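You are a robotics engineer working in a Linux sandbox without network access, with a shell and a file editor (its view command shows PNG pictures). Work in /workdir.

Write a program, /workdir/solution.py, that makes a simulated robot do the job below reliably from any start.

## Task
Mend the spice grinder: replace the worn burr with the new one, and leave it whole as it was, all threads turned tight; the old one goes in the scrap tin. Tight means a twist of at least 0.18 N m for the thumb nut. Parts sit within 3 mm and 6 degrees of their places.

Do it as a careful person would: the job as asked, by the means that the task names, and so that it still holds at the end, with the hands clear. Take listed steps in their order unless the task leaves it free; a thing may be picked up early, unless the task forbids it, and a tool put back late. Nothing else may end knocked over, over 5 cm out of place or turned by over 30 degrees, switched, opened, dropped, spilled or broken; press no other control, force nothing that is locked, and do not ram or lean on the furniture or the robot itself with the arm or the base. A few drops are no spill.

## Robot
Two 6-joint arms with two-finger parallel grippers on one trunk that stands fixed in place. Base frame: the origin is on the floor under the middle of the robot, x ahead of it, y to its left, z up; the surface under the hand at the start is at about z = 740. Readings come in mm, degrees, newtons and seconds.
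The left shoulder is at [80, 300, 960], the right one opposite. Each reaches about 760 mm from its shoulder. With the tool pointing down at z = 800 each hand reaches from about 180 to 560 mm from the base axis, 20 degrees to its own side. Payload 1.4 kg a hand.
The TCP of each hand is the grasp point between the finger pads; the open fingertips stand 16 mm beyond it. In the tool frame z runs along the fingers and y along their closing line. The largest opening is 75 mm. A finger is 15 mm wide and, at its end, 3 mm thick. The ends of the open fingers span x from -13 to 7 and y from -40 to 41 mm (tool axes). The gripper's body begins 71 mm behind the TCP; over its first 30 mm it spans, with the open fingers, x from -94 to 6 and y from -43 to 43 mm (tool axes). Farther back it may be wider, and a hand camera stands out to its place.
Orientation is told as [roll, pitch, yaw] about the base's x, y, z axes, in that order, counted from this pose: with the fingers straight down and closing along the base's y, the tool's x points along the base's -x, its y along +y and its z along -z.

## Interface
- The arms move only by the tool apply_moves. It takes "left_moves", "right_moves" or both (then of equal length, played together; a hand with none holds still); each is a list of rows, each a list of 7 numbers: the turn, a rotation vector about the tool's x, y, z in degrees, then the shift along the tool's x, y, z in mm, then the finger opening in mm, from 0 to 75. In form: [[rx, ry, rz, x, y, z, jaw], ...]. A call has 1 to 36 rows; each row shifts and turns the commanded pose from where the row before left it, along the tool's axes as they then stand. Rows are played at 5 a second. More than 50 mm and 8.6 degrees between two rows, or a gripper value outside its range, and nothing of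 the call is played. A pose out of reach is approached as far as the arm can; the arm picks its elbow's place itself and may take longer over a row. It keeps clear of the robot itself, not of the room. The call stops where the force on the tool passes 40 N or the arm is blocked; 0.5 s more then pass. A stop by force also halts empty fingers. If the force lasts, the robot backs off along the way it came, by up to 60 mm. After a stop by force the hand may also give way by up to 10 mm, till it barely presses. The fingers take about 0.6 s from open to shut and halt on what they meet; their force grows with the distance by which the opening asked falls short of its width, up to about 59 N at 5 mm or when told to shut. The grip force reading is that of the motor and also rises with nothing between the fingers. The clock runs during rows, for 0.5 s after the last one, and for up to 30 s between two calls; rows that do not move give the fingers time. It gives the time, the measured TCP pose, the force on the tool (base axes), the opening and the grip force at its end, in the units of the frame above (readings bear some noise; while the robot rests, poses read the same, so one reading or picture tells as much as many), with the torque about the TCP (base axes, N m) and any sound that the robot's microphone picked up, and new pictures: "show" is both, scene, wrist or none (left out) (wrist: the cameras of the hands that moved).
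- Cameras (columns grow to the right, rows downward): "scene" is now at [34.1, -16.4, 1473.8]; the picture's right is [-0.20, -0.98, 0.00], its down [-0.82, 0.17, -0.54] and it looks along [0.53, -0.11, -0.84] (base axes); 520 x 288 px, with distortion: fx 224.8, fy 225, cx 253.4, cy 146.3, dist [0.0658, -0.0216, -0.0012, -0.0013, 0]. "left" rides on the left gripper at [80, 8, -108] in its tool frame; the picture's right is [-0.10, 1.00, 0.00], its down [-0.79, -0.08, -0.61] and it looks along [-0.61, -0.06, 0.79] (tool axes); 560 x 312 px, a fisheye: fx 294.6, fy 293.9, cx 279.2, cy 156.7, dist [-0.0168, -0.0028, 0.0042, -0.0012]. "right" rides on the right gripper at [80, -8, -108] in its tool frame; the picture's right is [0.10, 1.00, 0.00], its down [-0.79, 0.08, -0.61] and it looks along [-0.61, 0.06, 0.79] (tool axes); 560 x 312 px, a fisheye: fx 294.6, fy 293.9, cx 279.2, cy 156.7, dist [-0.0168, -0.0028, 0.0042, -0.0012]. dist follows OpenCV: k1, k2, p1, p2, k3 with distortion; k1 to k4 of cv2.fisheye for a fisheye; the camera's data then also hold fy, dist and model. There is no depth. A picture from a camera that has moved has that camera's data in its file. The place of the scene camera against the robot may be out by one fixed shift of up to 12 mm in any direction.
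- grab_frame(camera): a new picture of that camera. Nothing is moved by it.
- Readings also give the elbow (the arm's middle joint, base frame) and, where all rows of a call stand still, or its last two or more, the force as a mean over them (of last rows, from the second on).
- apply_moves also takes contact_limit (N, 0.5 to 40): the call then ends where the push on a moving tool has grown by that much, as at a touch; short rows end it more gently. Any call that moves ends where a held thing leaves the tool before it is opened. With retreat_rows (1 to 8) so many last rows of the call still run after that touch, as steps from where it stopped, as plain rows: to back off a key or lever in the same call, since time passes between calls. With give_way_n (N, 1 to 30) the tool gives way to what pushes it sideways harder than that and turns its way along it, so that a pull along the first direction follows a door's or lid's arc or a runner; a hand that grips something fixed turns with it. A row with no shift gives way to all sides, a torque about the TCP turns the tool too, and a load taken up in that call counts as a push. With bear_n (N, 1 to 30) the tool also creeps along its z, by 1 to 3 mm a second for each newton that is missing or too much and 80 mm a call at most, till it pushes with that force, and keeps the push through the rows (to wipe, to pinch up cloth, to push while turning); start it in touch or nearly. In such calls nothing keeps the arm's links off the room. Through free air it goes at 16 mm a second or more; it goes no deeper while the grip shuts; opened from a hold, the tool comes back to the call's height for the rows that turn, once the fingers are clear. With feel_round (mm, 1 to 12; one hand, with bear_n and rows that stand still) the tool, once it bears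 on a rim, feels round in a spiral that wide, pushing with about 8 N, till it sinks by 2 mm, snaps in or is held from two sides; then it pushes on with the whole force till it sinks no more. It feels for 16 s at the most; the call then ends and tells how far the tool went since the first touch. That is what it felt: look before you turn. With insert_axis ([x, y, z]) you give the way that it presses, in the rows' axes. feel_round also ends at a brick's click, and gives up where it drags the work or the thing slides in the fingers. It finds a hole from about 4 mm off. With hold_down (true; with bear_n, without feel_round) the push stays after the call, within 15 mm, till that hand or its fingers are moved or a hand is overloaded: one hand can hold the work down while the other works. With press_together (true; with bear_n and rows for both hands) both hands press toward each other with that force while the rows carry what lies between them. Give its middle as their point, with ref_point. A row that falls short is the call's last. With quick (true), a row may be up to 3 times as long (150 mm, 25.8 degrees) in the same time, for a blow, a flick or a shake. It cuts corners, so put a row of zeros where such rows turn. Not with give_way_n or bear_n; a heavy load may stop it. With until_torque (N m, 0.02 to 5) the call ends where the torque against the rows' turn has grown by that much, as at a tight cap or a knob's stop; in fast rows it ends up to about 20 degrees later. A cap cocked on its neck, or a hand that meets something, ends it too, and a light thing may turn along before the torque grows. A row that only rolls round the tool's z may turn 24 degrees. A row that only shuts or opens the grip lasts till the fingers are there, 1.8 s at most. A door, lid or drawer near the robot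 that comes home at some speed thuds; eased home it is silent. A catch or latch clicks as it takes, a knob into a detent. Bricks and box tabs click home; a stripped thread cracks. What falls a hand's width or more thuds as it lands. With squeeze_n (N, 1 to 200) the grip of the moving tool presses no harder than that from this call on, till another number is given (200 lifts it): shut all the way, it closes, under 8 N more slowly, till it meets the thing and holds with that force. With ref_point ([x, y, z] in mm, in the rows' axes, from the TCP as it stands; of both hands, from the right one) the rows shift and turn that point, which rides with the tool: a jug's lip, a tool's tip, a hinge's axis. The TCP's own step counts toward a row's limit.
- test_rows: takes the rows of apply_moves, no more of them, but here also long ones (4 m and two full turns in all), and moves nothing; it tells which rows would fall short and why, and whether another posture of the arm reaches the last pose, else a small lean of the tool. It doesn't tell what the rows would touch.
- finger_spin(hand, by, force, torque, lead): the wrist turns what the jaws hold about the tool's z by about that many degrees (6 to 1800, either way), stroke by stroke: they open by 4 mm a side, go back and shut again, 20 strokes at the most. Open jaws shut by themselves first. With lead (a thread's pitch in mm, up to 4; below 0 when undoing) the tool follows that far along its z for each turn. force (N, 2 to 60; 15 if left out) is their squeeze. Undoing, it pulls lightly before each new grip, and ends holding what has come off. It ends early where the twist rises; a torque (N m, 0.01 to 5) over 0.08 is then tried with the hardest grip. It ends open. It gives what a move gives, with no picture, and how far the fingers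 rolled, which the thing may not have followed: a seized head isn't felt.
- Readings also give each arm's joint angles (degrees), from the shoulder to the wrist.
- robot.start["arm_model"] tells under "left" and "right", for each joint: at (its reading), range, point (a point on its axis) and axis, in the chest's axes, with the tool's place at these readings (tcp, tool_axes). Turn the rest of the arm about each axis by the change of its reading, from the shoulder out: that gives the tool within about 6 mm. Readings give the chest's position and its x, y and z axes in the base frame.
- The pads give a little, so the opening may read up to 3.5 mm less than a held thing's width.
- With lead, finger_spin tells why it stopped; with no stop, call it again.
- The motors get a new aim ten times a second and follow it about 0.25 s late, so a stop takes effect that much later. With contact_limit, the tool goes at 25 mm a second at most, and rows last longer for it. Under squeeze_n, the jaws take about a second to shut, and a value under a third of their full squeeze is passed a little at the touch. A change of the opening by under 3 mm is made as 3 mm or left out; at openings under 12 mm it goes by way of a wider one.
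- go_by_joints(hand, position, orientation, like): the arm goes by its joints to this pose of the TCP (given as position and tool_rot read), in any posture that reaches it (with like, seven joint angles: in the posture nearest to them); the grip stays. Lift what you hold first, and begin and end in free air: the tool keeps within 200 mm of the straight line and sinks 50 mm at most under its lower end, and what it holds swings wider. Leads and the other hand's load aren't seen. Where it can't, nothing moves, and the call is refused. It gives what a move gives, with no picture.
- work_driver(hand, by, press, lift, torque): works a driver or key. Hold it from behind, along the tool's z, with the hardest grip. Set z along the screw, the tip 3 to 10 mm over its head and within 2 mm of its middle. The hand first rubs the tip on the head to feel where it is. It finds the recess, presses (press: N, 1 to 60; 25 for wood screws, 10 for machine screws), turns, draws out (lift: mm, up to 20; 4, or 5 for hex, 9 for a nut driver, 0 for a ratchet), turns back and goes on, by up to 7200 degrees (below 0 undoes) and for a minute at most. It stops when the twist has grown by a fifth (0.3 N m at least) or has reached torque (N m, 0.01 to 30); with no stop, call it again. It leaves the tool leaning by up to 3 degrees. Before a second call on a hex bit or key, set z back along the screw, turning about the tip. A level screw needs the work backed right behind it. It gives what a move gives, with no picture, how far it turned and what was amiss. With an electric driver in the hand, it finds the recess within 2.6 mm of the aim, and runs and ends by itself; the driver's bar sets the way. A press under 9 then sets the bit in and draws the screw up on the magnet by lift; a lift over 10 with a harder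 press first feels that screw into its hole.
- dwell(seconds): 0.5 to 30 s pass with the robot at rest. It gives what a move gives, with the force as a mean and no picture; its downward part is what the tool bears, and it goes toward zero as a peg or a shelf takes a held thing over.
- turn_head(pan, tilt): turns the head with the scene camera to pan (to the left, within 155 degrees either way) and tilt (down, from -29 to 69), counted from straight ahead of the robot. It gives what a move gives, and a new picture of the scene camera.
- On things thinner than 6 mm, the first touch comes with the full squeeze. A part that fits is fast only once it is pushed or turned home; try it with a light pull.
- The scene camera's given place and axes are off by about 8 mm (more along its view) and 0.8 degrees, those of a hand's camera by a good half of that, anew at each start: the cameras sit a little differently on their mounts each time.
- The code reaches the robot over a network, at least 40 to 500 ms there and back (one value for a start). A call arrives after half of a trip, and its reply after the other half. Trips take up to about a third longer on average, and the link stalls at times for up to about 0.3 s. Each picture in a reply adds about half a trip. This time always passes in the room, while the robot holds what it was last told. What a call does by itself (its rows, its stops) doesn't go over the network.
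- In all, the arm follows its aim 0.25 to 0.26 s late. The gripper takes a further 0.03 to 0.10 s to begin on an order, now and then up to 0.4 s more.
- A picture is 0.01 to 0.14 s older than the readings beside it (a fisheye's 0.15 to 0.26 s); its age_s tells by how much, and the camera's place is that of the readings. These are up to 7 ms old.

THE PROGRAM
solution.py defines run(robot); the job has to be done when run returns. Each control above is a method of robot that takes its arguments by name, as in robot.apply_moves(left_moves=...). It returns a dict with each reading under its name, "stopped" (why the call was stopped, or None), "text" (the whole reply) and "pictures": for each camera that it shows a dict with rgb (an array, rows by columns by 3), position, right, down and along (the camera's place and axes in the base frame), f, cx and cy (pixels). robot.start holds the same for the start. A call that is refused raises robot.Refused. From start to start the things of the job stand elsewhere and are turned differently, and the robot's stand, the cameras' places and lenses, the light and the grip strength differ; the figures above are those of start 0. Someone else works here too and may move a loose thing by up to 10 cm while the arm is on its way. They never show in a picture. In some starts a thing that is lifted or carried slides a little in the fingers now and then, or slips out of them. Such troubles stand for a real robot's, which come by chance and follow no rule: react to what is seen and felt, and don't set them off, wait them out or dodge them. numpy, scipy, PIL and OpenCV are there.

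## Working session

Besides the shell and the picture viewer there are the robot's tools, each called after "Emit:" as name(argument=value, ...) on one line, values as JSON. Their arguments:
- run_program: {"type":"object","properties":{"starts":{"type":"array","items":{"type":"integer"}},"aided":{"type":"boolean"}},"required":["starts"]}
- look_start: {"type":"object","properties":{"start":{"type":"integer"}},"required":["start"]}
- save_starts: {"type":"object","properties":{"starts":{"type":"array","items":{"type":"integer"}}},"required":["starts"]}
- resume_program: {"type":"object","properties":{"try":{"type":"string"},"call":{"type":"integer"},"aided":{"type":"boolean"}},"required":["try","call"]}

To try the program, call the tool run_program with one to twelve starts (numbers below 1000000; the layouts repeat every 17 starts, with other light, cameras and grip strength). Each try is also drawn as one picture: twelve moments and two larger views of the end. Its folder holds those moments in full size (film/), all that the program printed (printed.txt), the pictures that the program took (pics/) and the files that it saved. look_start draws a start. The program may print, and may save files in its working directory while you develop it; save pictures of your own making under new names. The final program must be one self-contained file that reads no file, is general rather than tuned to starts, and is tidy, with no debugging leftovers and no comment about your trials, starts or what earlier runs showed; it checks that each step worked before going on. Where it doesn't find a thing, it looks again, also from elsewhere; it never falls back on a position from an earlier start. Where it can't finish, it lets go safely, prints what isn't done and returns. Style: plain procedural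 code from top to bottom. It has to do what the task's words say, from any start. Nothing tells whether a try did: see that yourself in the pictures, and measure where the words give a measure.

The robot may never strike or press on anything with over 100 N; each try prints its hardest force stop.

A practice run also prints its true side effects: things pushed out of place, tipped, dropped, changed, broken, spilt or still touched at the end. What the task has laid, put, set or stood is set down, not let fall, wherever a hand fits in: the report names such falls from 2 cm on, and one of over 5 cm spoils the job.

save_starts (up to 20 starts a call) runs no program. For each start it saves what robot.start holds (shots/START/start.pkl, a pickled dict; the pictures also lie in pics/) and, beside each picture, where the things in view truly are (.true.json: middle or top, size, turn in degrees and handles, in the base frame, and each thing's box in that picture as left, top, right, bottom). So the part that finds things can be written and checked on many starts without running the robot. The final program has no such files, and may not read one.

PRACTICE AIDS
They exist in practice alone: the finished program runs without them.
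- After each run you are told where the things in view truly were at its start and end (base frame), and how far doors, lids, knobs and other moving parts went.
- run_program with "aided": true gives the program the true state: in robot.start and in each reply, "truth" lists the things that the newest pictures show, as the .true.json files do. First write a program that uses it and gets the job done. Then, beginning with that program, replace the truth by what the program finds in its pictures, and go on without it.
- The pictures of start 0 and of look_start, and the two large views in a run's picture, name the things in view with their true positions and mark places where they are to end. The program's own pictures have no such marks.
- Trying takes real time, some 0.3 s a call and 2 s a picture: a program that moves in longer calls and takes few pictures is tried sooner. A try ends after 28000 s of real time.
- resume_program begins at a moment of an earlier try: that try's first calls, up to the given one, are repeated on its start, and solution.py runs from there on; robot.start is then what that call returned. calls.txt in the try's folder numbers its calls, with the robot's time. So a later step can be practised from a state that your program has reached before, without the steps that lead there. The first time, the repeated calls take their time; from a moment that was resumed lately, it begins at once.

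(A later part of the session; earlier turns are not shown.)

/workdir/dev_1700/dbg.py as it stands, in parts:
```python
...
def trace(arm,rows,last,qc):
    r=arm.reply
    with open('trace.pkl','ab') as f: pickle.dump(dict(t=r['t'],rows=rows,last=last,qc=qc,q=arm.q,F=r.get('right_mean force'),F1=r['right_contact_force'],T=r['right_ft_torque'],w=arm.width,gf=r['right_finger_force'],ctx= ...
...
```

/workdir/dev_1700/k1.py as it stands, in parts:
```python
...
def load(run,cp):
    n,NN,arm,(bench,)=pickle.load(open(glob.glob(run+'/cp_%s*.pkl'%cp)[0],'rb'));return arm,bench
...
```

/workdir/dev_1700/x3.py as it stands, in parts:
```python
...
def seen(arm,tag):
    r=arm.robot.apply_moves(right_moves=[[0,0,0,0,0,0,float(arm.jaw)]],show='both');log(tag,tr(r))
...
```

```bash
cd /workdir; cat dev/arm.py
```

```text
from vis import *
import dbg
from dbg import log

DOWN = np.diag([-1.0, 1.0, -1.0])
JOINT_RANGE = np.array([[-148, 173], [-88, 118], [29, 175], [-88, 88], [2, 178], [-118, 118]], float)
WRIST = np.array([-44.0, 0.0, -166.3])
UPPER_ARM, FOREARM = np.array([0.0, 0.0, 264.0]), np.array([245.0, 0.0, 60.0])
HAND_CORNERS = np.array([(x, y, z) for x, front in ((-90, -50), (0, -20)) for y in (-50, 50) for z in (-170, front)])
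# The x of the front and the z of the top of the beam that carries the arms.
BEAM = np.array([150, 830])


class Trouble(Exception):
    """A step did not work. Its arguments say why, and which things have to be looked for anew."""


def shoulder(hand):
    side = 1 if hand == "right" else -1
    return side, np.array([60.0, -300.0 * side, 960.0])


def forward(hand, q):
    """The tool's pose at these joint angles."""
    side, base = shoulder(hand)
    tilt = turn("y", q[1] + q[2] + q[3] - 180)
    wrist = tilt @ turn("x", -side * (q[4] - 90)) @ turn("z", -side * q[5])
    p = [20, 0, 0] + turn("y", q[1]) @ UPPER_ARM + turn("y", q[1] + q[2] - 90) @ FOREARM
    p += tilt @ [0, 0, -74] + wrist @ WRIST
    swing = turn("z", side * q[0])
    return frame(base + swing @ p, swing @ wrist @ DOWN)


def backward(hand, T):
    """The joint angles for a pose of the tool, or None if it is out of reach."""
    side, base = shoulder(hand)
    wrist = apply(T, WRIST) - base
    swing = np.degrees(np.arctan2(wrist[1], wrist[0]))
    tilt, lean, roll = Rotation.from_matrix(turn("z", -swing) @ T[:3, :3] @ DOWN).as_euler("YXZ", degrees=True)
    x, _, z = turn("z", -swing) @ wrist + turn("y", tilt) @ [0, 0, 74] - [20, 0, 0]
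    upper, fore = np.linalg.norm(UPPER_ARM), np.linalg.norm(FOREARM)
    cosine = (x * x + z * z - upper ** 2 - fore ** 2) / (2 * upper * fore)
    if abs(cosine) > 1:
        return None
    bend = np.arccos(cosine)
    lift = np.degrees(np.arctan2(x, z) - np.arctan2(fore * np.sin(bend), upper + fore * cosine))
    elbow = np.degrees(bend + np.arctan2(FOREARM[2], FOREARM[0]))
    return np.array([side * swing, lift, elbow, tilt + 180 - lift - elbow, 90 - side * lean, -side * roll])


def read_pose(reply, hand):
    R = Rotation.from_euler("xyz", reply[hand + "_tool_rot"], degrees=True).as_matrix()
    return frame(reply[hand + "_position"], R @ DOWN)


def new_arm(robot, hand):
    """What is known about the arm: its aim and readings, their errors, and what it holds."""
    aim = read_pose(robot.start, hand)
    return SimpleNamespace(robot=robot, hand=hand, reply=robot.start, aim=aim, q=backward(hand, aim),
                           jaw=75.0, width=robot.start[hand + "_grip_width"], held=None, grip=None, span=None,
                           side=np.ones(6), bias=np.zeros(6), empty_bias=None, offset=np.zeros(6), shift=np.zeros(3),
                           missed=[], eye=inv(aim) @ camera_pose(robot.start["pictures"][hand]))


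def tool_pose(arm, q=None):
    """Where the tool truly is at these readings."""
    return frame(arm.shift) @ forward(arm.hand, (arm.q if q is None else q) + arm.offset)


def readings_for(arm, T):
    q = backward(arm.hand, frame(-arm.shift) @ T)
    return None if q is None else q - arm.offset


def reachable(arm, T, margin=5):
    """Whether the joints stay that many degrees inside their range, and the hand clear of the robot's body."""
    q = readings_for(arm, T)
    if q is None or min((q - JOINT_RANGE[:, 0]).min(), (JOINT_RANGE[:, 1] - q).min()) <= margin:
        return False
    eye, from_beam = (T @ arm.eye)[:3, 3], np.maximum(apply(T, HAND_CORNERS)[:, ::2] - BEAM, 0)
    if (eye[0] < 192 + 2 * margin and eye[2] < 940) or np.hypot(*(eye - shoulder(arm.hand)[1])[:2]) < 105:
        return False
    return np.hypot(*from_beam.T).min() > 34 + 2 * margin


def promising(arm, T, margin):
    """Whether a pose is reachable, and well away from those that the arm has fallen short of."""
    return reachable(arm, T, margin) and all(np.linalg.norm(gap(T, other) / [3, 3, 3, 1, 1, 1]) > 15 for other in arm.missed)


def gap(A, B):
    """The shift and the turn, in the outer frame's axes, that lead from B to A."""
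    turned = Rotation.from_matrix(A[:3, :3] @ B[:3, :3].T).as_rotvec(degrees=True)
    return np.concatenate([A[:3, 3] - B[:3, 3], turned])


def line(A, B, step, turn_step=6.5):
    """Poses along the straight way from A to B, without A."""
    way = gap(B, A)
    count = int(max(np.linalg.norm(way[:3]) / step, np.linalg.norm(way[3:]) / turn_step)) + 1
    return [moved(A, way * k / count, A[:3, 3]) for k in range(1, count + 1)]


def friction(q):
    """By how many degrees each joint trails its aim when it turns."""
    return np.array([0.33, max(0.35, 0.65 + 0.95 * np.sin(np.radians(q[1]))), 0.87, 0.72, 0.65, 0.66])


def play(arm, aims, rest=0, **options):
    """Sends the tool's aim through these poses, one a row, and takes the readings."""
    poses = [arm.aim]
    for aim in aims:
        poses += line(poses[-1], aim, 48, 8.4)
    poses += poses[-1:] * rest
    for first in range(1, len(poses), 36):
        batch = poses[first - 1:first + 36]
        steps = [gap(inv(A) @ B, np.eye(4)).round(6) for A, B in zip(batch, batch[1:])]
        rows = [[*map(float, step[3:]), *map(float, step[:3]), float(arm.jaw)] for step in steps]
        arm.reply = arm.robot.apply_moves(**{arm.hand + "_moves": rows}, **options)
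        arm.aim, arm.q = batch[-1], backward(arm.hand, read_pose(arm.reply, arm.hand))
        arm.width = arm.reply[arm.hand + "_grip_width"]
        dbg.trace(arm, rows, first + 36 >= len(poses), backward(arm.hand, arm.aim))
        short = "out of reach" in arm.reply["text"]
        if short:
            arm.missed.append(tool_pose(arm, backward(arm.hand, poses[-1])))
        if short or arm.reply["stopped"]:
            log("STOPPED", arm.reply["stopped"], arm.reply["text"][-400:].replace("\n", " | "))
            arm.aim = read_pose(arm.reply, arm.hand)
            raise Trouble(arm.reply["stopped"] or "the arm fell short")


def force(arm):
    return np.array(arm.reply.get(arm.hand + "_mean force") or arm.reply[arm.hand + "_contact_force"])


def follow(arm, poses, rest=3, free=True):
    """Leads the tool through true poses, aiming each joint ahead by what its friction holds back.

    After a move through free air, what the joints still lag teaches the sag under the present load."""
    here, before = arm.q.copy(), arm.q
    lead = backward(arm.hand, arm.aim) - here
    run, aims = np.zeros(6), []
    for T in poses:
        if not reachable(arm, T, -2):
            raise Trouble("a place is out of the arm's reach")
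        step = readings_for(arm, T) - here
        step[np.abs(step) < 0.06] = 0
        here += step
        arm.side = np.where(step == 0, arm.side, np.sign(step))
        run = np.where(step * run < 0, step, run + step)
        lead = np.where(step == 0, lead, arm.bias + arm.side * friction(here))
        aims.append(forward(arm.hand, np.clip(here + lead, JOINT_RANGE[:, 0] + 0.3, JOINT_RANGE[:, 1] - 0.3)))
    play(arm, aims, rest)
    if free and force(arm)[2] < 5:
        late = np.clip(here - arm.q, -1.5, 1.5)
        sure = (run != 0) & ((np.abs(run) > 1) & (np.abs(arm.q - before) > 0.1) | (late * run < 0))
        arm.bias += sure * (late - np.clip(0.5 * late, -0.15, 0.15))


def move(arm, T, step=5, **options):
    follow(arm, line(tool_pose(arm), T, step), **options)


def settle(arm, T, tolerance, point=(0, 0, 0)):
    """Brings a point of the tool to where it lies at T, creeping with the elbow and the wrist, in free air."""
    if np.linalg.norm(gap(T, tool_pose(arm))[:3]) > 4:
        move(arm, T)
    weight, slack = np.array([1, 1, 0.5]), np.zeros(6)
    for _ in range(6):
        here, before = apply(tool_pose(arm), point), arm.q
        miss = weight * (apply(T, point) - here)
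        if np.linalg.norm(miss) < tolerance:
            break
        J = np.array([weight * (apply(tool_pose(arm, arm.q + d), point) - here) for d in 0.1 * np.eye(6)]).T / 0.1
        options = []
        for joints in ([3], [4], [2], [3, 4], [2, 4], [2, 3], [2, 3, 4]):
            step = np.zeros(6)
            step[joints] = np.linalg.solve(J[:, joints].T @ J[:, joints] + 0.5 * np.eye(len(joints)), J[:, joints].T @ miss)
            options.append((np.linalg.norm(J @ step - miss) + 0.15 * len(joints) + 0.2 * (step * arm.side < 0).sum(), step))
        step = min(options, key=lambda option: option[0])[1]
        way = np.sign(step)
        slack = np.where(way == -arm.side, 1.35 * friction(arm.q), slack)
        arm.side = np.where(way == 0, arm.side, way)
        play(arm, [forward(arm.hand, backward(arm.hand, arm.aim) + 0.9 * step + way * slack)], 2)
        slack = np.where((way != 0) & (way * (arm.q - before) < 0.3 * np.abs(step)), 0.12, 0)
    log("  settle", _, apply(tool_pose(arm), point) - apply(T, point))
```

```bash
cd /workdir; cat runs/023_start92/printed.txt; sed -n '360,372p' runs/023_start92/calls.txt; echo ...; sed -n '575,660p' runs/023_start92/calls.txt | awk '{printf "%s:%s:%s ", $1,$2,substr($4,1,1)} END{print ""}'; head -3 runs/023_start92/calls.txt; cat dev/use.sh; cat dev/dbg.py
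```

```text
crank: stopped in row 1 (right hand): the force on the tool passed its limit at 40 N (the readings are from after the stop); the commanded pose is now the measured one
nut: the arm fell short
nut: the arm fell short
The grinder is mended.
360 744.9 s apply_moves
361 746.1 s apply_moves
362 747.3 s apply_moves
363 748.5 s apply_moves
364 749.7 s apply_moves
365 750.9 s apply_moves
366 751.0 s grab_frame
367 752.5 s apply_moves
368 753.9 s apply_moves
369 755.1 s apply_moves
370 756.7 s apply_moves
371 758.5 s apply_moves
372 758.6 s grab_frame
...
575:1129.3:a 576:1131.0:a 577:1136.4:a 578:1136.5:g 579:1138.1:a 580:1139.3:a 581:1140.5:a 582:1141.7:a 583:1142.9:a 584:1144.5:a 585:1146.1:a 586:1147.3:a 587:1148.5:a 588:1149.7:a 589:1150.9:a 590:1152.1:a 591:1153.3:a 592:1154.9:a 593:1156.5:a 594:1157.7:a 595:1159.3:a 596:1164.2:a 597:1164.2:g 598:1166.4:a 599:1168.0:a 600:1168.1:g 601:1169.7:a 602:1170.9:a 603:1172.1:a 604:1174.1:a 605:1176.2:a 606:1177.4:a 607:1178.6:a 608:1179.8:a 609:1181.0:a 610:1182.2:a 611:1183.6:a 612:1184.8:a 613:1186.4:a 614:1190.5:a 615:1190.6:g 616:1193.5:a 617:1195.3:a 618:1195.4:g 619:1197.4:a 620:1198.6:a 621:1199.8:a 622:1201.6:a 623:1203.8:a 624:1205.0:a 625:1206.6:a 626:1208.8:a 627:1212.2:a 628:1212.3:g 629:1214.7:a 630:1216.3:a 631:1217.5:a 632:1220.3:a 633:1221.8:a 634:1221.9:g 635:1223.7:a 636:1223.8:g 637:1225.6:a 638:1225.7:g 639:1227.5:a 640:1227.5:g 641:1229.3:a 642:1229.4:g 643:1231.2:a 644:1231.3:g 645:1233.1:a 646:1233.2:g 647:1234.7:a 648:1235.9:a 649:1238.1:a 650:1238.4:g 651:1241.7:a 
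1 4.2 s apply_moves
2 7.8 s apply_moves
3 9.2 s apply_moves
#!/bin/bash
printf 'import sys\nsys.path.insert(0,"/workdir/dev")\nfrom %s import run\n' $1 > /workdir/solution.py
import pickle,numpy as np,cv2
np.set_printoptions(precision=2,suppress=True,linewidth=220)
LOG=None
def log(*a):
    global LOG
    if LOG is None: LOG=open('log.txt','w')
    print(*a,file=LOG,flush=True)
def truth(s,name):
    for x in s.get('truth') or []:
        if x['name']==name and 'centre' in x: return x
N=[0,0];CTX={}
def keep(arm,view):
    CTX["held"]=arm.held;CTX["grip"]=arm.grip
    N[0]+=1;pic=view[0];pic['n']=N[0]
    pickle.dump(dict(pic=dict(pic),C=view[1],tool=view[2][0][1],width=arm.width,q=arm.q,t=arm.reply['t'],truth=arm.reply.get('truth'),ctx=dict(CTX)),open('v%03d.pkl'%N[0],'wb'))
    cv2.imwrite('v%03d_right.png'%N[0],pic['rgb'][:,:,::-1])
def draw(view,items,label=''):
    import mdl
    N[1]+=1
    im=mdl.overlay(view[0],[(s,T,view,c) for (s,T),c in zip(items,[(0,255,255),(255,0,255),(0,255,0),(255,255,0)])],label='v%d %s'%(view[0].get('n',0),label))
    cv2.imwrite('o%03d.jpg'%N[1],im)
def tr(s):
    return ' | '.join('%s %s y%d t%d'%(x['name'].split()[-1][:4],[int(v) for v in x['centre']],x['yaw'],x['tilt']) for x in s.get('truth') or [] if 'centre' in x and x['name'].split()[-1] not in('leaflet','tin','board'))
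class Counting:
    def __init__(s,robot,n=0): globals()['AIDED']=robot.start.get('truth') is not None;s._r=robot;s.n=n;s.start=robot.start;s.Refused=robot.Refused
    def __getattr__(s,k):
        f=getattr(s._r,k)
        def g(**kw):
            s.n+=1;return f(**kw)
        return g
def checkpoint(name,arm,*more):
    r=arm.robot;arm.robot=None;rep=arm.reply;arm.reply={k:v for k,v in rep.items() if k!='pictures'}
    pickle.dump((r.n,N,arm,more),open('cp_%s.pkl'%name,'wb'));arm.robot=r;log('CHECKPOINT',name,'call',r.n)
def restore(robot,f):
    n,NN,arm,more=pickle.load(open(f,'rb'));arm.robot=Counting(robot,n);N[:]=NN
    return (arm,*more)

def trace(arm,rows,last,qc):
    r=arm.reply
    with open('trace.pkl','ab') as f: pickle.dump(dict(t=r['t'],rows=rows,last=last,qc=qc,q=arm.q,F=r.get('right_mean force'),F1=r['right_contact_force'],T=r['right_ft_torque'],w=arm.width,gf=r['right_finger_force'],ctx=dict(CTX),text=r['text']),f)
def traces(run):
    out=[];f=open(run+'/trace.pkl','rb')
    while True:
        try: out.append(pickle.load(f))
        except EOFError: return out
def state(arm,tag):
    r=arm.reply;extra=[l for l in r['text'].split('\n') if not l.startswith(('right_','left_','t:','chest','head','right joints'))]
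    s=tr(arm.robot.grab_frame(camera='right'),arm.held) if r.get('truth') is not None or AIDED else ''
    log('%.1f'%r['t'],tag,'w',arm.width,r['right_finger_force'],'F',r.get('right_mean force'),'T',r['right_ft_torque'],extra or '',s)
AIDED=False
def tr(s,only=None):
    return ' | '.join('%s %s y%d t%d'%(x['name'].replace('spice grinder ','').replace('grinding ','').replace('grinder ','').replace('brass ','').replace('thumb ',''),[int(v) for v in x['centre']],x['yaw'],x['tilt']) for x in s.get('truth') or [] if 'centre' in x and x['name'].split()[-1] not in('leaflet','tin','board') and (only is None or only in x['name'] or 'base' in x['name']))
def step(name,arm,bench):
    CTX['step']=name;log('=====',name,'t',arm.reply['t'],'view',N[0],'bias',arm.bias);checkpoint(name.replace(' ','_'),arm,bench)
def scene(robot):
    r=robot.grab_frame(camera='scene');k=CTX['scenes']=CTX.get('scenes',0)+1
    pickle.dump(dict(pic=r['pictures']['scene'],truth=r.get('truth')),open('scene%d.pkl'%k,'wb'));cv2.imwrite('scene%d.png'%k,r['pictures']['scene']['rgb'][:,:,::-1])
def layout():
    import os,json,glob
    s=int(os.getcwd().split('start')[-1].split('_')[0])%17;th={}
    for f in glob.glob('/workdir/shots/%d/pics/*.true.json'%s):
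        for x in json.load(open(f))['things']:
            if 'centre' in x: th.setdefault(x['name'],x)
    return th
def seed(robot,bench):
    global AIDED
    from vis import frame,turn
    AIDED=bool(robot.start.get('truth'));th=layout()
    P=lambda n,z:frame([*th[n]['centre'][:2],z],turn('z',th[n]['yaw']))
    bench.grinder=P('thumb nut',740)
    bench.places.update({'tin':P('scrap tin',740),'board':P('spares board',740),'new burr':P('new burr',th['new burr']['foot_top_z'][0])})
def leaning(arm,bench):
    if layout()['new burr']['tilt']>5: raise SystemExit
def draws(views,shape,T,label=''):
    import mdl
    N[1]+=1
    if views: mdl.tile([mdl.overlay(v[0],[(shape,T,v,(0,255,255))],sc=1.5,label='v%d %s'%(v[0].get('n',0),label)) for v in views],2,'o%03d.jpg'%N[1])
def error():
    import traceback;log('ERROR',traceback.format_exc())
```

```bash
cd /workdir; cat > solution.py <<'E'
def run(robot):
    print("\n".join(l for l in robot.start["text"].split("\n") if not l.startswith(("left_", "chest", "head"))))
E
```

```text
(no output)
```

Emit:
resume_program(try="023_start92", call=367)

```text
start 92: the program ran to its end; ended at 753 s after 0 calls; force stops 1, the hardest at 40 N; side effects: sm crank is still touched; picture: runs/024_start92/film.png
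truly, at the start (base frame, mm): spice grinder base middle [513.0, -196.0, 828.0], turned -84.0 degrees; new burr middle [515.0, -443.0, 758.0], turned -38.0 degrees; grinding ring middle [519.0, -196.0, 827.0], turned -84.0 degrees; brass hopper middle [519.0, -196.0, 855.0], turned -84.0 degrees; grinder crank middle [522.0, -230.0, 910.0], turned -84.0 degrees; thumb nut middle [519.0, -196.0, 914.0], turned -84.0 degrees; scrap tin top [512.0, 74.0, 744.0], turned -96.0 degrees; spares board middle [450.0, -460.0, 745.0], turned -90.0 degrees; scrap tin middle [512.0, 74.0, 754.0], turned -96.0 degrees; spice grinder leaflet middle [748.0, -83.0, 873.0], turned -95.0 degrees
truly, at the end (base frame, mm): spice grinder base middle [513.0, -196.0, 828.0], turned -84.0 degrees; new burr middle [518.0, -195.0, 824.0], turned -23.0 degrees; grinding ring middle [519.0, -195.0, 827.0], turned -84.0 degrees; brass hopper middle [520.0, -196.0, 855.0], turned -84.0 degrees; grinder crank middle [379.0, -219.0, 758.0], turned -67.0 degrees; thumb nut middle [382.0, 85.0, 749.0], turned -46.0 degrees; worn burr middle [518.0, 75.0, 756.0], turned -57.0 degrees; scrap tin top [512.0, 74.0, 744.0], turned -96.0 degrees; spares board middle [450.0, -460.0, 745.0], turned -90.0 degrees; scrap tin middle [512.0, 74.0, 754.0], turned -96.0 degrees; spice grinder leaflet middle [748.0, -83.0, 873.0], turned -95.0 degrees
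t: 752.5
right_position: [365.0, -187.7, 760.3]
right_tool_rot: [-0.4, -30.1, 25.4]
right_contact_force: [-1.2, -1.2, 2.3]
right_mean force: [1.21, 0.48, 5.67]
right_ft_torque: [0.04, 0.01, 0.0]
right_grip_width: 21.8
right_finger_force: 7.9
right_joint angles: [19.6, 20.8, 0.0, 142.2, -12.9, 87.4, -5.1]
right_elbow: [166.8, -262.0, 1207.0]
right joints allow a turn about the tool's z of: [130.0, -120.0]
stops so far: 1, the hardest at 40 N
stopped in row 1 (right hand): the force on the tool passed its limit at 40 N (the readings are from after the stop); the commanded pose is now the measured one
```

Emit:
resume_program(try="023_start92", call=592)

```text
start 92: the program ran to its end; ended at 1156 s after 0 calls; force stops 1, the hardest at 40 N; side effects: sm nut is still touched; picture: runs/025_start92/film.png
truly, at the start (base frame, mm): spice grinder base middle [513.0, -196.0, 828.0], turned -84.0 degrees; new burr middle [515.0, -443.0, 758.0], turned -38.0 degrees; grinding ring middle [519.0, -196.0, 827.0], turned -84.0 degrees; brass hopper middle [519.0, -196.0, 855.0], turned -84.0 degrees; grinder crank middle [522.0, -230.0, 910.0], turned -84.0 degrees; thumb nut middle [519.0, -196.0, 914.0], turned -84.0 degrees; scrap tin top [512.0, 74.0, 744.0], turned -96.0 degrees; spares board middle [450.0, -460.0, 745.0], turned -90.0 degrees; scrap tin middle [512.0, 74.0, 754.0], turned -96.0 degrees; spice grinder leaflet middle [748.0, -83.0, 873.0], turned -95.0 degrees
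truly, at the end (base frame, mm): spice grinder base middle [513.0, -196.0, 828.0], turned -84.0 degrees; new burr middle [519.0, -195.0, 824.0], turned -23.0 degrees; grinding ring middle [520.0, -195.0, 827.0], turned -84.0 degrees; brass hopper middle [520.0, -196.0, 855.0], turned -84.0 degrees; grinder crank middle [520.0, -230.0, 910.0], turned -88.0 degrees; thumb nut middle [519.0, -196.0, 914.0], turned -121.0 degrees; worn burr middle [518.0, 75.0, 756.0], turned -57.0 degrees; scrap tin top [512.0, 74.0, 744.0], turned -96.0 degrees; spice grinder leaflet middle [748.0, -83.0, 873.0], turned -95.0 degrees; scrap tin middle [512.0, 74.0, 754.0], turned -96.0 degrees; spares board middle [450.0, -460.0, 745.0], turned -90.0 degrees
t: 1156.0
right_position: [518.0, -196.3, 923.0]
right_tool_rot: [-0.4, -29.1, 5.1]
right_contact_force: [-7.3, -2.9, 0.3]
right_mean force: [-5.82, -2.33, 0.17]
right_ft_torque: [0.0, -0.03, 0.3]
right_grip_width: 25.0
right_finger_force: 24.7
right_joint angles: [13.7, 27.7, 0.0, 84.9, 38.5, 94.5, 7.4]
right_elbow: [198.8, -266.0, 1194.0]
right joints allow a turn about the tool's z of: [110.0, -130.0]
stops so far: 1, the hardest at 40 N
```

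Emit:
resume_program(try="023_start92", call=593)

```text
start 92: the program ran to its end; ended at 1158 s after 0 calls; force stops 0; side effects: none; picture: runs/026_start92/film.png
truly, at the start (base frame, mm): spice grinder base middle [513.0, -196.0, 828.0], turned -84.0 degrees; new burr middle [515.0, -443.0, 758.0], turned -38.0 degrees; grinding ring middle [519.0, -196.0, 827.0], turned -84.0 degrees; brass hopper middle [519.0, -196.0, 855.0], turned -84.0 degrees; grinder crank middle [522.0, -230.0, 910.0], turned -84.0 degrees; thumb nut middle [519.0, -196.0, 914.0], turned -84.0 degrees; scrap tin top [512.0, 74.0, 744.0], turned -96.0 degrees; spares board middle [450.0, -460.0, 745.0], turned -90.0 degrees; scrap tin middle [512.0, 74.0, 754.0], turned -96.0 degrees; spice grinder leaflet middle [748.0, -83.0, 873.0], turned -95.0 degrees
truly, at the end (base frame, mm): spice grinder base middle [513.0, -196.0, 828.0], turned -84.0 degrees; new burr middle [519.0, -195.0, 824.0], turned -23.0 degrees; grinding ring middle [520.0, -195.0, 827.0], turned -84.0 degrees; brass hopper middle [520.0, -196.0, 855.0], turned -84.0 degrees; grinder crank middle [520.0, -230.0, 910.0], turned -88.0 degrees; thumb nut middle [519.0, -196.0, 914.0], turned -121.0 degrees; worn burr middle [518.0, 75.0, 756.0], turned -57.0 degrees; scrap tin top [512.0, 74.0, 744.0], turned -96.0 degrees; spice grinder leaflet middle [748.0, -83.0, 873.0], turned -95.0 degrees; scrap tin middle [512.0, 74.0, 754.0], turned -96.0 degrees; spares board middle [450.0, -460.0, 745.0], turned -90.0 degrees
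t: 1157.6
right_position: [518.1, -196.9, 923.3]
right_tool_rot: [-0.3, -29.2, 5.1]
right_contact_force: [-0.7, -0.7, 0.3]
right_mean force: [0.16, -0.02, 0.07]
right_ft_torque: [0.0, 0.02, 0.0]
right_grip_width: 39.0
right_finger_force: 0.1
right_joint angles: [13.6, 27.7, 0.0, 85.0, 38.5, 94.4, 7.4]
right_elbow: [198.8, -267.0, 1194.0]
right joints allow a turn about the tool's z of: [110.0, -130.0]
stops so far: 1, the hardest at 40 N
```

Emit:
resume_program(try="023_start92", call=594)

```text
start 92: the program ran to its end; ended at 1159 s after 0 calls; force stops 0; side effects: none; picture: runs/027_start92/film.png
truly, at the start (base frame, mm): spice grinder base middle [513.0, -196.0, 828.0], turned -84.0 degrees; new burr middle [515.0, -443.0, 758.0], turned -38.0 degrees; grinding ring middle [519.0, -196.0, 827.0], turned -84.0 degrees; brass hopper middle [519.0, -196.0, 855.0], turned -84.0 degrees; grinder crank middle [522.0, -230.0, 910.0], turned -84.0 degrees; thumb nut middle [519.0, -196.0, 914.0], turned -84.0 degrees; scrap tin top [512.0, 74.0, 744.0], turned -96.0 degrees; spares board middle [450.0, -460.0, 745.0], turned -90.0 degrees; scrap tin middle [512.0, 74.0, 754.0], turned -96.0 degrees; spice grinder leaflet middle [748.0, -83.0, 873.0], turned -95.0 degrees
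truly, at the end (base frame, mm): spice grinder base middle [513.0, -196.0, 828.0], turned -84.0 degrees; new burr middle [519.0, -195.0, 824.0], turned -23.0 degrees; grinding ring middle [520.0, -195.0, 827.0], turned -84.0 degrees; brass hopper middle [520.0, -196.0, 855.0], turned -84.0 degrees; grinder crank middle [520.0, -230.0, 910.0], turned -88.0 degrees; thumb nut middle [519.0, -196.0, 914.0], turned -121.0 degrees; worn burr middle [518.0, 75.0, 756.0], turned -57.0 degrees; scrap tin top [512.0, 74.0, 744.0], turned -96.0 degrees; spice grinder leaflet middle [748.0, -83.0, 873.0], turned -95.0 degrees; scrap tin middle [512.0, 74.0, 754.0], turned -96.0 degrees; spares board middle [450.0, -460.0, 745.0], turned -90.0 degrees
t: 1158.8
right_position: [518.1, -196.9, 923.3]
right_tool_rot: [-0.3, -29.2, 5.1]
right_contact_force: [-0.7, -0.7, 0.3]
right_mean force: [0.21, -0.02, 0.11]
right_ft_torque: [0.0, 0.02, 0.0]
right_grip_width: 39.0
right_finger_force: 0.1
right_joint angles: [13.6, 27.7, 0.0, 85.0, 38.5, 94.4, 7.4]
right_elbow: [198.8, -267.0, 1194.0]
right joints allow a turn about the tool's z of: [110.0, -130.0]
stops so far: 1, the hardest at 40 N
```

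```bash
cd /workdir; cp builds/b023.py solution.py; grep -h "STOPPED" runs/*/log.txt | grep -i "reach" | sed 's/.*right joints allow[^|]*|//' | cut -c1-330 | sed 's/[0-9]\+/N/g' | sort | uniq -c | sort -rn | head; python3 - <<'E'
import pickle,glob,re,collections
c=collections.Counter()
for f in glob.glob('/workdir/runs/0[12]*/trace.pkl'):
    fh=open(f,'rb')
    while True:
        try: r=pickle.load(fh)
        except Exception: break
        for l in r.get('text','').split('\n'):
            if not l.startswith(('right_','left_','t:','chest','head','right joints','left joints','stops so')):
                still=all(max(map(abs,row[:6]))<1e-4 for row in r['rows'])
                c[(re.sub(r'-?[0-9.]+','N',l)[:230],still)]+=1
for k,v in c.most_common(30): print(v,k)
E
```

```text
     20  chest position: [N.N, N.N, N.N] | chest axes: [[N.N, N.N, N.N], [N.N, N.N, N.N], [N.N, N.N, N.N]] | head pan, tilt: [-N.N, N.N]
     13  chest position: [N.N, -N.N, N.N] | chest axes: [[N.N, N.N, N.N], [N.N, N.N, N.N], [N.N, N.N, N.N]] | head pan, tilt: [-N.N, N.N]
      3  chest position: [-N.N, -N.N, N.N] | chest axes: [[N.N, N.N, N.N], [N.N, N.N, N.N], [N.N, N.N, N.N]] | head pan, tilt: [-N.N, N.N]
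23 ('stopped in row N (right hand): the held thing left the tool; the commanded pose is now the measured one', False)
21 ("right hand out of reach, approached as far as the arm can: row N (row N: the arm would meet the robot's body; short by N mm and N degrees)", False)
17 ('the right forearm leant on something, up to N N', False)
14 ('right hand out of reach, approached as far as the arm can: row N (row N: joint N at its end (N is at the shoulder); short by N mm and N degrees)', False)
8 ('heard: thud', False)
4 ("stopped in row N (right hand): the force on the tool changed by as much as was asked; the commanded pose now lies on the row's line, as far along as the tool got", False)
4 ('heard: thud', True)
1 ('stopped in row N (right hand): the force on the tool passed its limit at N N (the readings are from after the stop); the commanded pose is now the measured one', False)
1 ('heard: thud, thud, thud', False)
1 ('stopped in row N (right hand): the force on the tool passed its limit at N N (the readings are from after the stop); the commanded pose is now the measured one', True)
1 ('heard: crash', True)
1 ('right hand out of reach, approached as far as the arm can: row N (row N: the arm would meet the other arm; short by N mm and N degrees)', False)
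```

```bash
cd /workdir; cat > solution.py <<'E'
def run(robot):
    print("\n".join(l for l in robot.start["text"].split("\n") if not l.startswith(("left_", "chest", "head"))))
    print({k: v for k, v in robot.start.items() if k in ("stopped",)})
E
diff <(cut -d' ' -f1,2 runs/023_start92/calls.txt | head -594) <(cut -d' ' -f1,2 runs/027_start92/calls.txt) | head -20; head -5 runs/027_start92/calls.txt; ls runs/027_start92
```

```text
592,594c592,594
< 592 1154.9
< 593 1156.5
< 594 1157.7
---
> 592 1156.0
> 593 1157.6
> 594 1158.8
1 4.2 s apply_moves
2 7.8 s apply_moves
3 9.2 s apply_moves
4 9.3 s grab_frame
5 11.4 s apply_moves
calls.txt
film
film.png
printed.txt
solution.py
```

Emit:
resume_program(try="023_start92", call=611)

```text
start 92: the program ran to its end; ended at 1185 s after 0 calls; force stops 0; side effects: none; picture: runs/028_start92/film.png
truly, at the start (base frame, mm): spice grinder base middle [513.0, -196.0, 828.0], turned -84.0 degrees; new burr middle [515.0, -443.0, 758.0], turned -38.0 degrees; grinding ring middle [519.0, -196.0, 827.0], turned -84.0 degrees; brass hopper middle [519.0, -196.0, 855.0], turned -84.0 degrees; grinder crank middle [522.0, -230.0, 910.0], turned -84.0 degrees; thumb nut middle [519.0, -196.0, 914.0], turned -84.0 degrees; scrap tin top [512.0, 74.0, 744.0], turned -96.0 degrees; spares board middle [450.0, -460.0, 745.0], turned -90.0 degrees; scrap tin middle [512.0, 74.0, 754.0], turned -96.0 degrees; spice grinder leaflet middle [748.0, -83.0, 873.0], turned -95.0 degrees
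truly, at the end (base frame, mm): spice grinder base middle [513.0, -196.0, 828.0], turned -84.0 degrees; new burr middle [519.0, -195.0, 824.0], turned -23.0 degrees; grinding ring middle [520.0, -195.0, 827.0], turned -84.0 degrees; brass hopper middle [520.0, -196.0, 855.0], turned -84.0 degrees; grinder crank middle [520.0, -230.0, 910.0], turned -89.0 degrees; thumb nut middle [519.0, -196.0, 914.0], turned -132.0 degrees; worn burr middle [518.0, 75.0, 756.0], turned -57.0 degrees; scrap tin top [512.0, 74.0, 744.0], turned -96.0 degrees; spice grinder leaflet middle [748.0, -83.0, 873.0], turned -95.0 degrees; scrap tin middle [512.0, 74.0, 754.0], turned -96.0 degrees; spares board middle [450.0, -460.0, 745.0], turned -90.0 degrees
t: 1185.0
right_position: [519.0, -197.0, 924.6]
right_tool_rot: [0.1, -29.9, 29.4]
right_contact_force: [-0.5, -0.6, 0.3]
right_mean force: [0.4, -0.03, 0.16]
right_ft_torque: [0.0, 0.02, 0.0]
right_grip_width: 38.7
right_finger_force: 0.1
right_joint angles: [10.9, 27.9, 0.0, 84.5, 39.1, 80.8, -16.3]
right_elbow: [200.8, -273.0, 1193.0]
right joints allow a turn about the tool's z of: [130.0, -100.0]
stops so far: 1, the hardest at 40 N
{'stopped': None}
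```

```bash
cd /workdir; cat > solution.py <<'E'
def show(r):
    print(" | ".join(l for l in r["text"].split("\n") if not l.startswith(("left_", "chest", "head"))))
def run(robot):
    show(robot.start)
    show(robot.apply_moves(right_moves=[[0,0,0,0,0,0,39]]*2))
    show(robot.apply_moves(right_moves=[[0,0,0,0,0,0,39]]*3))
E
grep -n "out of reach" builds/b023.py; sed -n '/^def play/,/^def force/p' builds/b023.py
```

```text
327:    """The joint angles for a pose of the tool, or None if it is out of reach."""
414:        short = "out of reach" in arm.reply["text"]
1328:    raise Trouble("the %s lies out of reach" % name, name)
1595:    raise Trouble("the tin is out of reach", "tin")
def play(arm, aims, rest=0, **options):
    """Sends the tool's aim through these poses, one a row, and takes the readings."""
    poses = [arm.aim]
    for aim in aims:
        poses += line(poses[-1], aim, 48, 8.4)
    poses += poses[-1:] * rest
    for first in range(1, len(poses), 36):
        batch = poses[first - 1:first + 36]
        steps = [gap(inv(A) @ B, np.eye(4)).round(6) for A, B in zip(batch, batch[1:])]
        rows = [[*map(float, step[3:]), *map(float, step[:3]), float(arm.jaw)] for step in steps]
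        arm.reply = arm.robot.apply_moves(**{arm.hand + "_moves": rows}, **options)
        arm.aim, arm.q = batch[-1], backward(arm.hand, read_pose(arm.reply, arm.hand))
        arm.width = arm.reply[arm.hand + "_grip_width"]
        short = "out of reach" in arm.reply["text"]
        if short:
            arm.missed.append(tool_pose(arm, backward(arm.hand, poses[-1])))
        if short or arm.reply["stopped"]:
            arm.aim = read_pose(arm.reply, arm.hand)
            raise Trouble(arm.reply["stopped"] or "the arm fell short")


def force(arm):
```

Emit:
resume_program(try="023_start92", call=592)

```text
start 92: the program ran to its end; ended at 1159 s after 2 calls; force stops 0; side effects: none; picture: runs/029_start92/film.png
truly, at the start (base frame, mm): spice grinder base middle [513.0, -196.0, 828.0], turned -84.0 degrees; new burr middle [515.0, -443.0, 758.0], turned -38.0 degrees; grinding ring middle [519.0, -196.0, 827.0], turned -84.0 degrees; brass hopper middle [519.0, -196.0, 855.0], turned -84.0 degrees; grinder crank middle [522.0, -230.0, 910.0], turned -84.0 degrees; thumb nut middle [519.0, -196.0, 914.0], turned -84.0 degrees; scrap tin top [512.0, 74.0, 744.0], turned -96.0 degrees; spares board middle [450.0, -460.0, 745.0], turned -90.0 degrees; scrap tin middle [512.0, 74.0, 754.0], turned -96.0 degrees; spice grinder leaflet middle [748.0, -83.0, 873.0], turned -95.0 degrees
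truly, at the end (base frame, mm): spice grinder base middle [513.0, -196.0, 828.0], turned -84.0 degrees; new burr middle [519.0, -195.0, 824.0], turned -23.0 degrees; grinding ring middle [520.0, -195.0, 827.0], turned -84.0 degrees; brass hopper middle [520.0, -196.0, 855.0], turned -84.0 degrees; grinder crank middle [520.0, -230.0, 910.0], turned -88.0 degrees; thumb nut middle [519.0, -196.0, 914.0], turned -121.0 degrees; worn burr middle [518.0, 75.0, 756.0], turned -57.0 degrees; scrap tin top [512.0, 74.0, 744.0], turned -96.0 degrees; spice grinder leaflet middle [748.0, -83.0, 873.0], turned -95.0 degrees; scrap tin middle [512.0, 74.0, 754.0], turned -96.0 degrees; spares board middle [450.0, -460.0, 745.0], turned -90.0 degrees
t: 1156.0 | right_position: [518.0, -196.3, 923.0] | right_tool_rot: [-0.4, -29.1, 5.1] | right_contact_force: [-7.3, -2.9, 0.3] | right_mean force: [-5.82, -2.33, 0.17] | right_ft_torque: [0.0, -0.03, 0.3] | right_grip_width: 25.0 | right_finger_force: 24.7 | right_joint angles: [13.7, 27.7, 0.0, 84.9, 38.5, 94.5, 7.4] | right_elbow: [198.8, -266.0, 1194.0] | right joints allow a turn about the tool's z of: [110.0, -130.0] | stops so far: 1, the hardest at 40 N
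t: 1157.6 | right_position: [518.2, -197.1, 923.4] | right_tool_rot: [-0.3, -29.2, 5.1] | right_contact_force: [-0.6, 0.2, 0.0] | right_mean force: [-0.12, 0.16, -0.09] | right_ft_torque: [0.0, -0.02, -0.01] | right_grip_width: 39.0 | right_finger_force: 0.0 | right_joint angles: [13.6, 27.7, 0.0, 85.0, 38.5, 94.4, 7.4] | right_elbow: [198.8, -267.1, 1194.0] | right joints allow a turn about the tool's z of: [110.0, -130.0] | stops so far: 1, the hardest at 40 N
t: 1158.8 | right_position: [518.2, -197.1, 923.4] | right_tool_rot: [-0.3, -29.2, 5.1] | right_contact_force: [0.1, 0.4, 0.6] | right_mean force: [-0.3, 0.04, -0.16] | right_ft_torque: [0.0, -0.02, 0.0] | right_grip_width: 39.0 | right_finger_force: 0.0 | right_joint angles: [13.6, 27.7, 0.0, 85.0, 38.5, 94.4, 7.4] | right_elbow: [198.8, -267.1, 1194.0] | right joints allow a turn about the tool's z of: [110.0, -130.0] | stops so far: 1, the hardest at 40 N
```

```bash
cd /workdir; cp builds/b023.py solution.py; paste <(sed -n '588,613p' runs/023_start92/calls.txt) <(sed -n '588,611p' runs/028_start92/calls.txt) <(sed -n '588,592p' runs/025_start92/calls.txt); ls runs/023_start92/pics | tail -24 | tr '\n' ' '; cat runs/023_start92/pics/$(ls runs/023_start92/pics | grep json | tail -1) | head -c 600
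```

```text
588 1149.7 s apply_moves	588 1149.7 s apply_moves	588 1150.8 s apply_moves
589 1150.9 s apply_moves	589 1150.9 s apply_moves	589 1152.0 s apply_moves
590 1152.1 s apply_moves	590 1152.1 s apply_moves	590 1153.2 s apply_moves
591 1153.3 s apply_moves	591 1153.3 s apply_moves	591 1154.4 s apply_moves
592 1154.9 s apply_moves	592 1156.0 s apply_moves	592 1156.0 s apply_moves
593 1156.5 s apply_moves	593 1157.6 s apply_moves	
594 1157.7 s apply_moves	594 1158.8 s apply_moves	
595 1159.3 s apply_moves	595 1160.4 s apply_moves	
596 1164.2 s apply_moves	596 1165.3 s apply_moves	
597 1164.2 s grab_frame	597 1165.3 s grab_frame	
598 1166.4 s apply_moves	598 1167.5 s apply_moves	
599 1168.0 s apply_moves	599 1169.1 s apply_moves	
600 1168.1 s grab_frame	600 1169.2 s grab_frame	
601 1169.7 s apply_moves	601 1170.8 s apply_moves	
602 1170.9 s apply_moves	602 1172.0 s apply_moves	
603 1172.1 s apply_moves	603 1173.2 s apply_moves	
604 1174.1 s apply_moves	604 1175.2 s apply_moves	
605 1176.2 s apply_moves	605 1176.8 s apply_moves	
606 1177.4 s apply_moves	606 1178.0 s apply_moves	
607 1178.6 s apply_moves	607 1179.8 s apply_moves	
608 1179.8 s apply_moves	608 1181.0 s apply_moves	
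609 1181.0 s apply_moves	609 1182.2 s apply_moves	
610 1182.2 s apply_moves	610 1183.4 s apply_moves	
611 1183.6 s apply_moves	611 1185.0 s apply_moves	
612 1184.8 s apply_moves		
613 1186.4 s apply_moves		
651_right.json 651_right.png 667_right.json 667_right.png 670_right.json 670_right.png 680_right.json 680_right.png 686_right.json 686_right.png 688_right.json 688_right.png 690_right.json 690_right.png 692_right.json 692_right.png 694_right.json 694_right.png 696_right.json 696_right.png 698_right.json 698_right.png 702_right.json 702_right.png {"position": [433.9, -317.5, 1018.0], "right": [-0.4747, 0.8788, -0.0492], "down": [0.2855, 0.2065, 0.9359], "along": [0.8326, 0.4302, -0.349], "f": 294.6, "cx": 279.2, "cy": 156.7, "fy": 293.9, "dist": [-0.0168, -0.0028, 0.0042, -0.0012], "model": "fisheye", "age_s": 0.188}
```

```bash
cd /workdir; python3 - <<'E'
import pickle,glob,re,collections
for f in sorted(glob.glob('/workdir/runs/0[12]*/trace.pkl')):
    fh=open(f,'rb');seen=collections.Counter();first={}
    while True:
        try: r=pickle.load(fh)
        except Exception: break
        for l in r.get('text','').split('\n'):
            if 'leant' in l or 'out of reach' in l:
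                k=re.sub(r'-?[0-9.]+','N',l)[:120];seen[k]+=1;first.setdefault(k,(r['t'],r['ctx'].get('step'),l[-110:],[round(v) for v in r['q']]))
    for k in seen: print(f.split('/')[-2],seen[k],first[k])
E
```

```text
017_start30 1 (85.0, '01 nut', 'oached as far as the arm can: row 5 (row 5: the arm would meet the other arm; short by 6.0 mm and 0.0 degrees)', [58, 71, 38, 40, 125, 45])
019_start62 2 (733.8, '04 ring', "hed as far as the arm can: row 5 (row 5: the arm would meet the robot's body; short by 5.0 mm and 5.0 degrees)", [8, -27, 145, 53, 101, 32])
020_start64 2 (761.0, '03 hopper', 'the right forearm leant on something, up to 6 N', [35, 61, 99, 65, 159, -37])
020_start75 3 (1103.9, '10 nut', 'the right forearm leant on something, up to 7 N', [-13, 63, 95, 71, 21, 34])
021_start76 14 (1282.1, '10 nut', 'ar as the arm can: row 20 (row 20: joint 4 at its end (1 is at the shoulder); short by 7.0 mm and 1.0 degrees)', [27, 55, 54, 86, 63, -110])
021_start77 12 (608.6, '03 hopper', 'the right forearm leant on something, up to 11 N', [-37, 63, 96, 78, 36, 19])
021_start79 6 (439.5, '01 nut', "d as far as the arm can: row 17 (row 17: the arm would meet the robot's body; short by 3.0 mm and 5.0 degrees)", [74, 59, 61, 57, 110, -54])
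021_start81 13 (560.8, '02 crank', "ed as far as the arm can: row 5 (row 5: the arm would meet the robot's body; short by 18.0 mm and 0.0 degrees)", [63, 31, 152, -48, 136, -80])
```

```bash
cd /workdir; cat > solution.py <<'E'
def show(r):
    print(" | ".join(l for l in r["text"].split("\n") if not l.startswith(("left_", "chest", "head", "right_elbow", "right joints"))))
def run(robot):
    show(robot.start)
E
```

```text
(no output)
```

Emit:
resume_program(try="023_start92", call=591)

```text
start 92: the program ran to its end; ended at 1155 s after 0 calls; force stops 1, the hardest at 40 N; side effects: sm nut is still touched; picture: runs/030_start92/film.png
truly, at the start (base frame, mm): spice grinder base middle [513.0, -196.0, 828.0], turned -84.0 degrees; new burr middle [515.0, -443.0, 758.0], turned -38.0 degrees; grinding ring middle [519.0, -196.0, 827.0], turned -84.0 degrees; brass hopper middle [519.0, -196.0, 855.0], turned -84.0 degrees; grinder crank middle [522.0, -230.0, 910.0], turned -84.0 degrees; thumb nut middle [519.0, -196.0, 914.0], turned -84.0 degrees; scrap tin top [512.0, 74.0, 744.0], turned -96.0 degrees; spares board middle [450.0, -460.0, 745.0], turned -90.0 degrees; scrap tin middle [512.0, 74.0, 754.0], turned -96.0 degrees; spice grinder leaflet middle [748.0, -83.0, 873.0], turned -95.0 degrees
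truly, at the end (base frame, mm): spice grinder base middle [513.0, -196.0, 828.0], turned -84.0 degrees; new burr middle [519.0, -195.0, 824.0], turned -23.0 degrees; grinding ring middle [520.0, -195.0, 827.0], turned -84.0 degrees; brass hopper middle [520.0, -196.0, 855.0], turned -84.0 degrees; grinder crank middle [521.0, -230.0, 910.0], turned -86.0 degrees; thumb nut middle [519.0, -196.0, 914.0], turned -117.0 degrees; worn burr middle [518.0, 75.0, 756.0], turned -57.0 degrees; scrap tin top [512.0, 74.0, 744.0], turned -96.0 degrees; spice grinder leaflet middle [748.0, -83.0, 873.0], turned -95.0 degrees; scrap tin middle [512.0, 74.0, 754.0], turned -96.0 degrees; spares board middle [450.0, -460.0, 745.0], turned -90.0 degrees
t: 1154.5 | right_position: [520.5, -196.2, 923.8] | right_tool_rot: [0.2, -30.2, 24.1] | right_contact_force: [6.3, 0.5, 1.8] | right_mean force: [7.18, 0.95, 1.78] | right_ft_torque: [-0.03, 0.06, 0.16] | right_grip_width: 24.6 | right_finger_force: 22.9 | right_joint angles: [11.4, 27.6, 0.0, 85.3, 37.6, 83.5, -11.0] | stops so far: 1, the hardest at 40 N
```

```bash
cd /workdir; cp builds/b023.py solution.py; grep -n "fell short" builds/b023.py runs/023_start92/solution.py; md5sum runs/023_start92/solution.py; cat dev/way.py
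```

```text
builds/b023.py:419:            raise Trouble(arm.reply["stopped"] or "the arm fell short")
runs/023_start92/solution.py:419:            raise Trouble(arm.reply["stopped"] or "the arm fell short")
88f70bc1bb778e7ef43a3f61ca03737b  runs/023_start92/solution.py
from find import *
from functools import lru_cache


def tool_at(p, pitch, yaw):
    """The tool's pose with the closing line level and the fingers leaning ahead by pitch."""
    return frame(p, turn("z", yaw) @ turn("y", -pitch) @ DOWN)


def wrapped(angle):
    return (angle + 180) % 360 - 180


def heading(v):
    return np.degrees(np.arctan2(v[1], v[0]))


def bearing(arm, p):
    return heading(p - shoulder(arm.hand)[1])


def distance(arm, p):
    return apart(p, shoulder(arm.hand)[1])


def apart(p, q):
    return np.linalg.norm((p - q)[:2])


def polar(arm, radius, angle, z):
    base = shoulder(arm.hand)[1]
    return np.array([base[0], base[1], z]) + turn("z", angle) @ [radius, 0, 0]


def yaw_of(T):
    return heading(T[:3, 1]) - 90


def tilt_of(T):
    return np.degrees(np.arccos(np.clip(T[2, 2], -1, 1)))


def upright(T):
    return frame(T[:3, 3], turn("z", yaw_of(T)))


def facing(arm, p, pitch, side, back, height):
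    """A pose of the tool that far before and above a point, turned by side from the arm's bearing to it."""
    yaw = bearing(arm, p) + side
    return tool_at(p + turn("z", yaw) @ [-back, 0, height], pitch, yaw)


def grinder_shape(bench, without=()):
    return BASE + [piece for name in bench.fitted if name not in without for piece in seated(name)]


def things(bench, without=()):
    """All that is known to stand on the table, as solids with their poses."""
    loose = [(SHAPE[name], T) for name, T in bench.places.items() if name not in without]
    return loose + ([] if bench.grinder is None or "grinder" in without else [(grinder_shape(bench, without), bench.grinder)])


@lru_cache
def hand_skin(width):
    return np.vstack([skin(gripper(width) + WRIST_AND_CAMERA), skin([s for s in gripper(width) if s["colour"]], 5)])


@lru_cache
def part_skin(name):
    return skin(SHAPE[name], 8)


def hand_points(arm):
    """Points on the hand and on what it holds, in the tool's frame."""
    points = hand_skin(round(max(arm.jaw, arm.width)))
    return np.vstack([points, apply(arm.grip, part_skin(arm.held))]) if arm.held else points


def room(points, T, others):
    """How far the points of the hand at this pose stay from the table and from the other things."""
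    placed = apply(T, points)
    return min(placed[:, 2].min() - TABLE, clearance(placed, others))


def is_free(arm, bench, poses, margin, spare=3):
    """Whether the hand can take all these poses with that much room round it, and so many degrees to spare."""
    points, others = hand_points(arm), things(bench)
    return all(reachable(arm, T, spare) for T in poses) and all(room(points, T, others) > margin for T in poses)


def by_joints(arm, A, B):
    """Poses from A to B on the way along which all joints turn evenly."""
    a, b = readings_for(arm, A), readings_for(arm, B)
    count = int((np.abs(b - a) / [4, 4, 5, 6, 6, 7]).max()) + 1
    return [tool_pose(arm, a + (b - a) * k / count) for k in range(1, count + 1)]


def way_out(arm, T, level, radius):
    """Poses from T up to that level, as far as the arm reaches, and then back to that distance from its base.

    Fingers that point down or back lean ahead on the way where the wrist needs it."""
    way = [T]
    while True:
        T = way[-1]
        ahead, aside, _ = turn("z", bearing(arm, T[:3, 3])).T
        up, back = raised(T, 20), frame(-20 * ahead) @ T
        leaning = moved(T, np.array([0, 0, 12, *(-7 * aside)]), T[:3, 3])
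        if T[2, 3] < level and reachable(arm, up, 4):
            way.append(up)
        elif T[2, 3] < level and T[:3, 2] @ ahead < 0.2 and reachable(arm, leaning, 4):
            way.append(leaning)
        elif (distance(arm, T[:3, 3]) > radius or not reachable(arm, T, 3)) and reachable(arm, back, 4):
            way.append(back)
        else:
            return way


def travel(arm, bench, goal):
    """Goes to a pose by the lowest way that stays clear of the things on the table."""
    if not reachable(arm, goal, 0):
        raise Trouble("a place is out of the arm's reach")
    start = tool_pose(arm)
    far = abs(bearing(arm, goal[:3, 3]) - bearing(arm, start[:3, 3])) > 12
    points, others = hand_points(arm), things(bench)
    for margin, spare in ((20, 3), (10, 3), (5, -2)):
        for level in np.arange(min(start[2, 3], goal[2, 3]), 1080, 20):
            out, back = (way_out(arm, T, level, 490 if far else 800) for T in (start, goal))
            aloft = [tool_at(polar(arm, 330, bearing(arm, T[:3, 3]), level), 25, bearing(arm, T[:3, 3])) for T in (start, goal)]
            for via in ([], aloft) if level > 1000 else ([],):
                stops = [out[-1]] + via + [back[-1]]
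                across = [T for A, B in zip(stops, stops[1:]) for T in by_joints(arm, A, B)]
                if is_free(arm, bench, across, margin, spare) and all(room(points, T, others) > 2 for T in out[2:] + back[2:]):
                    log("  travel", margin, int(level), len(via), goal[:3, 3], len(out), len(across), len(back))
                    return follow(arm, out[1:] + across + back[::-1][1:], 5)
    raise Trouble("there is no clear way for the hand")
```

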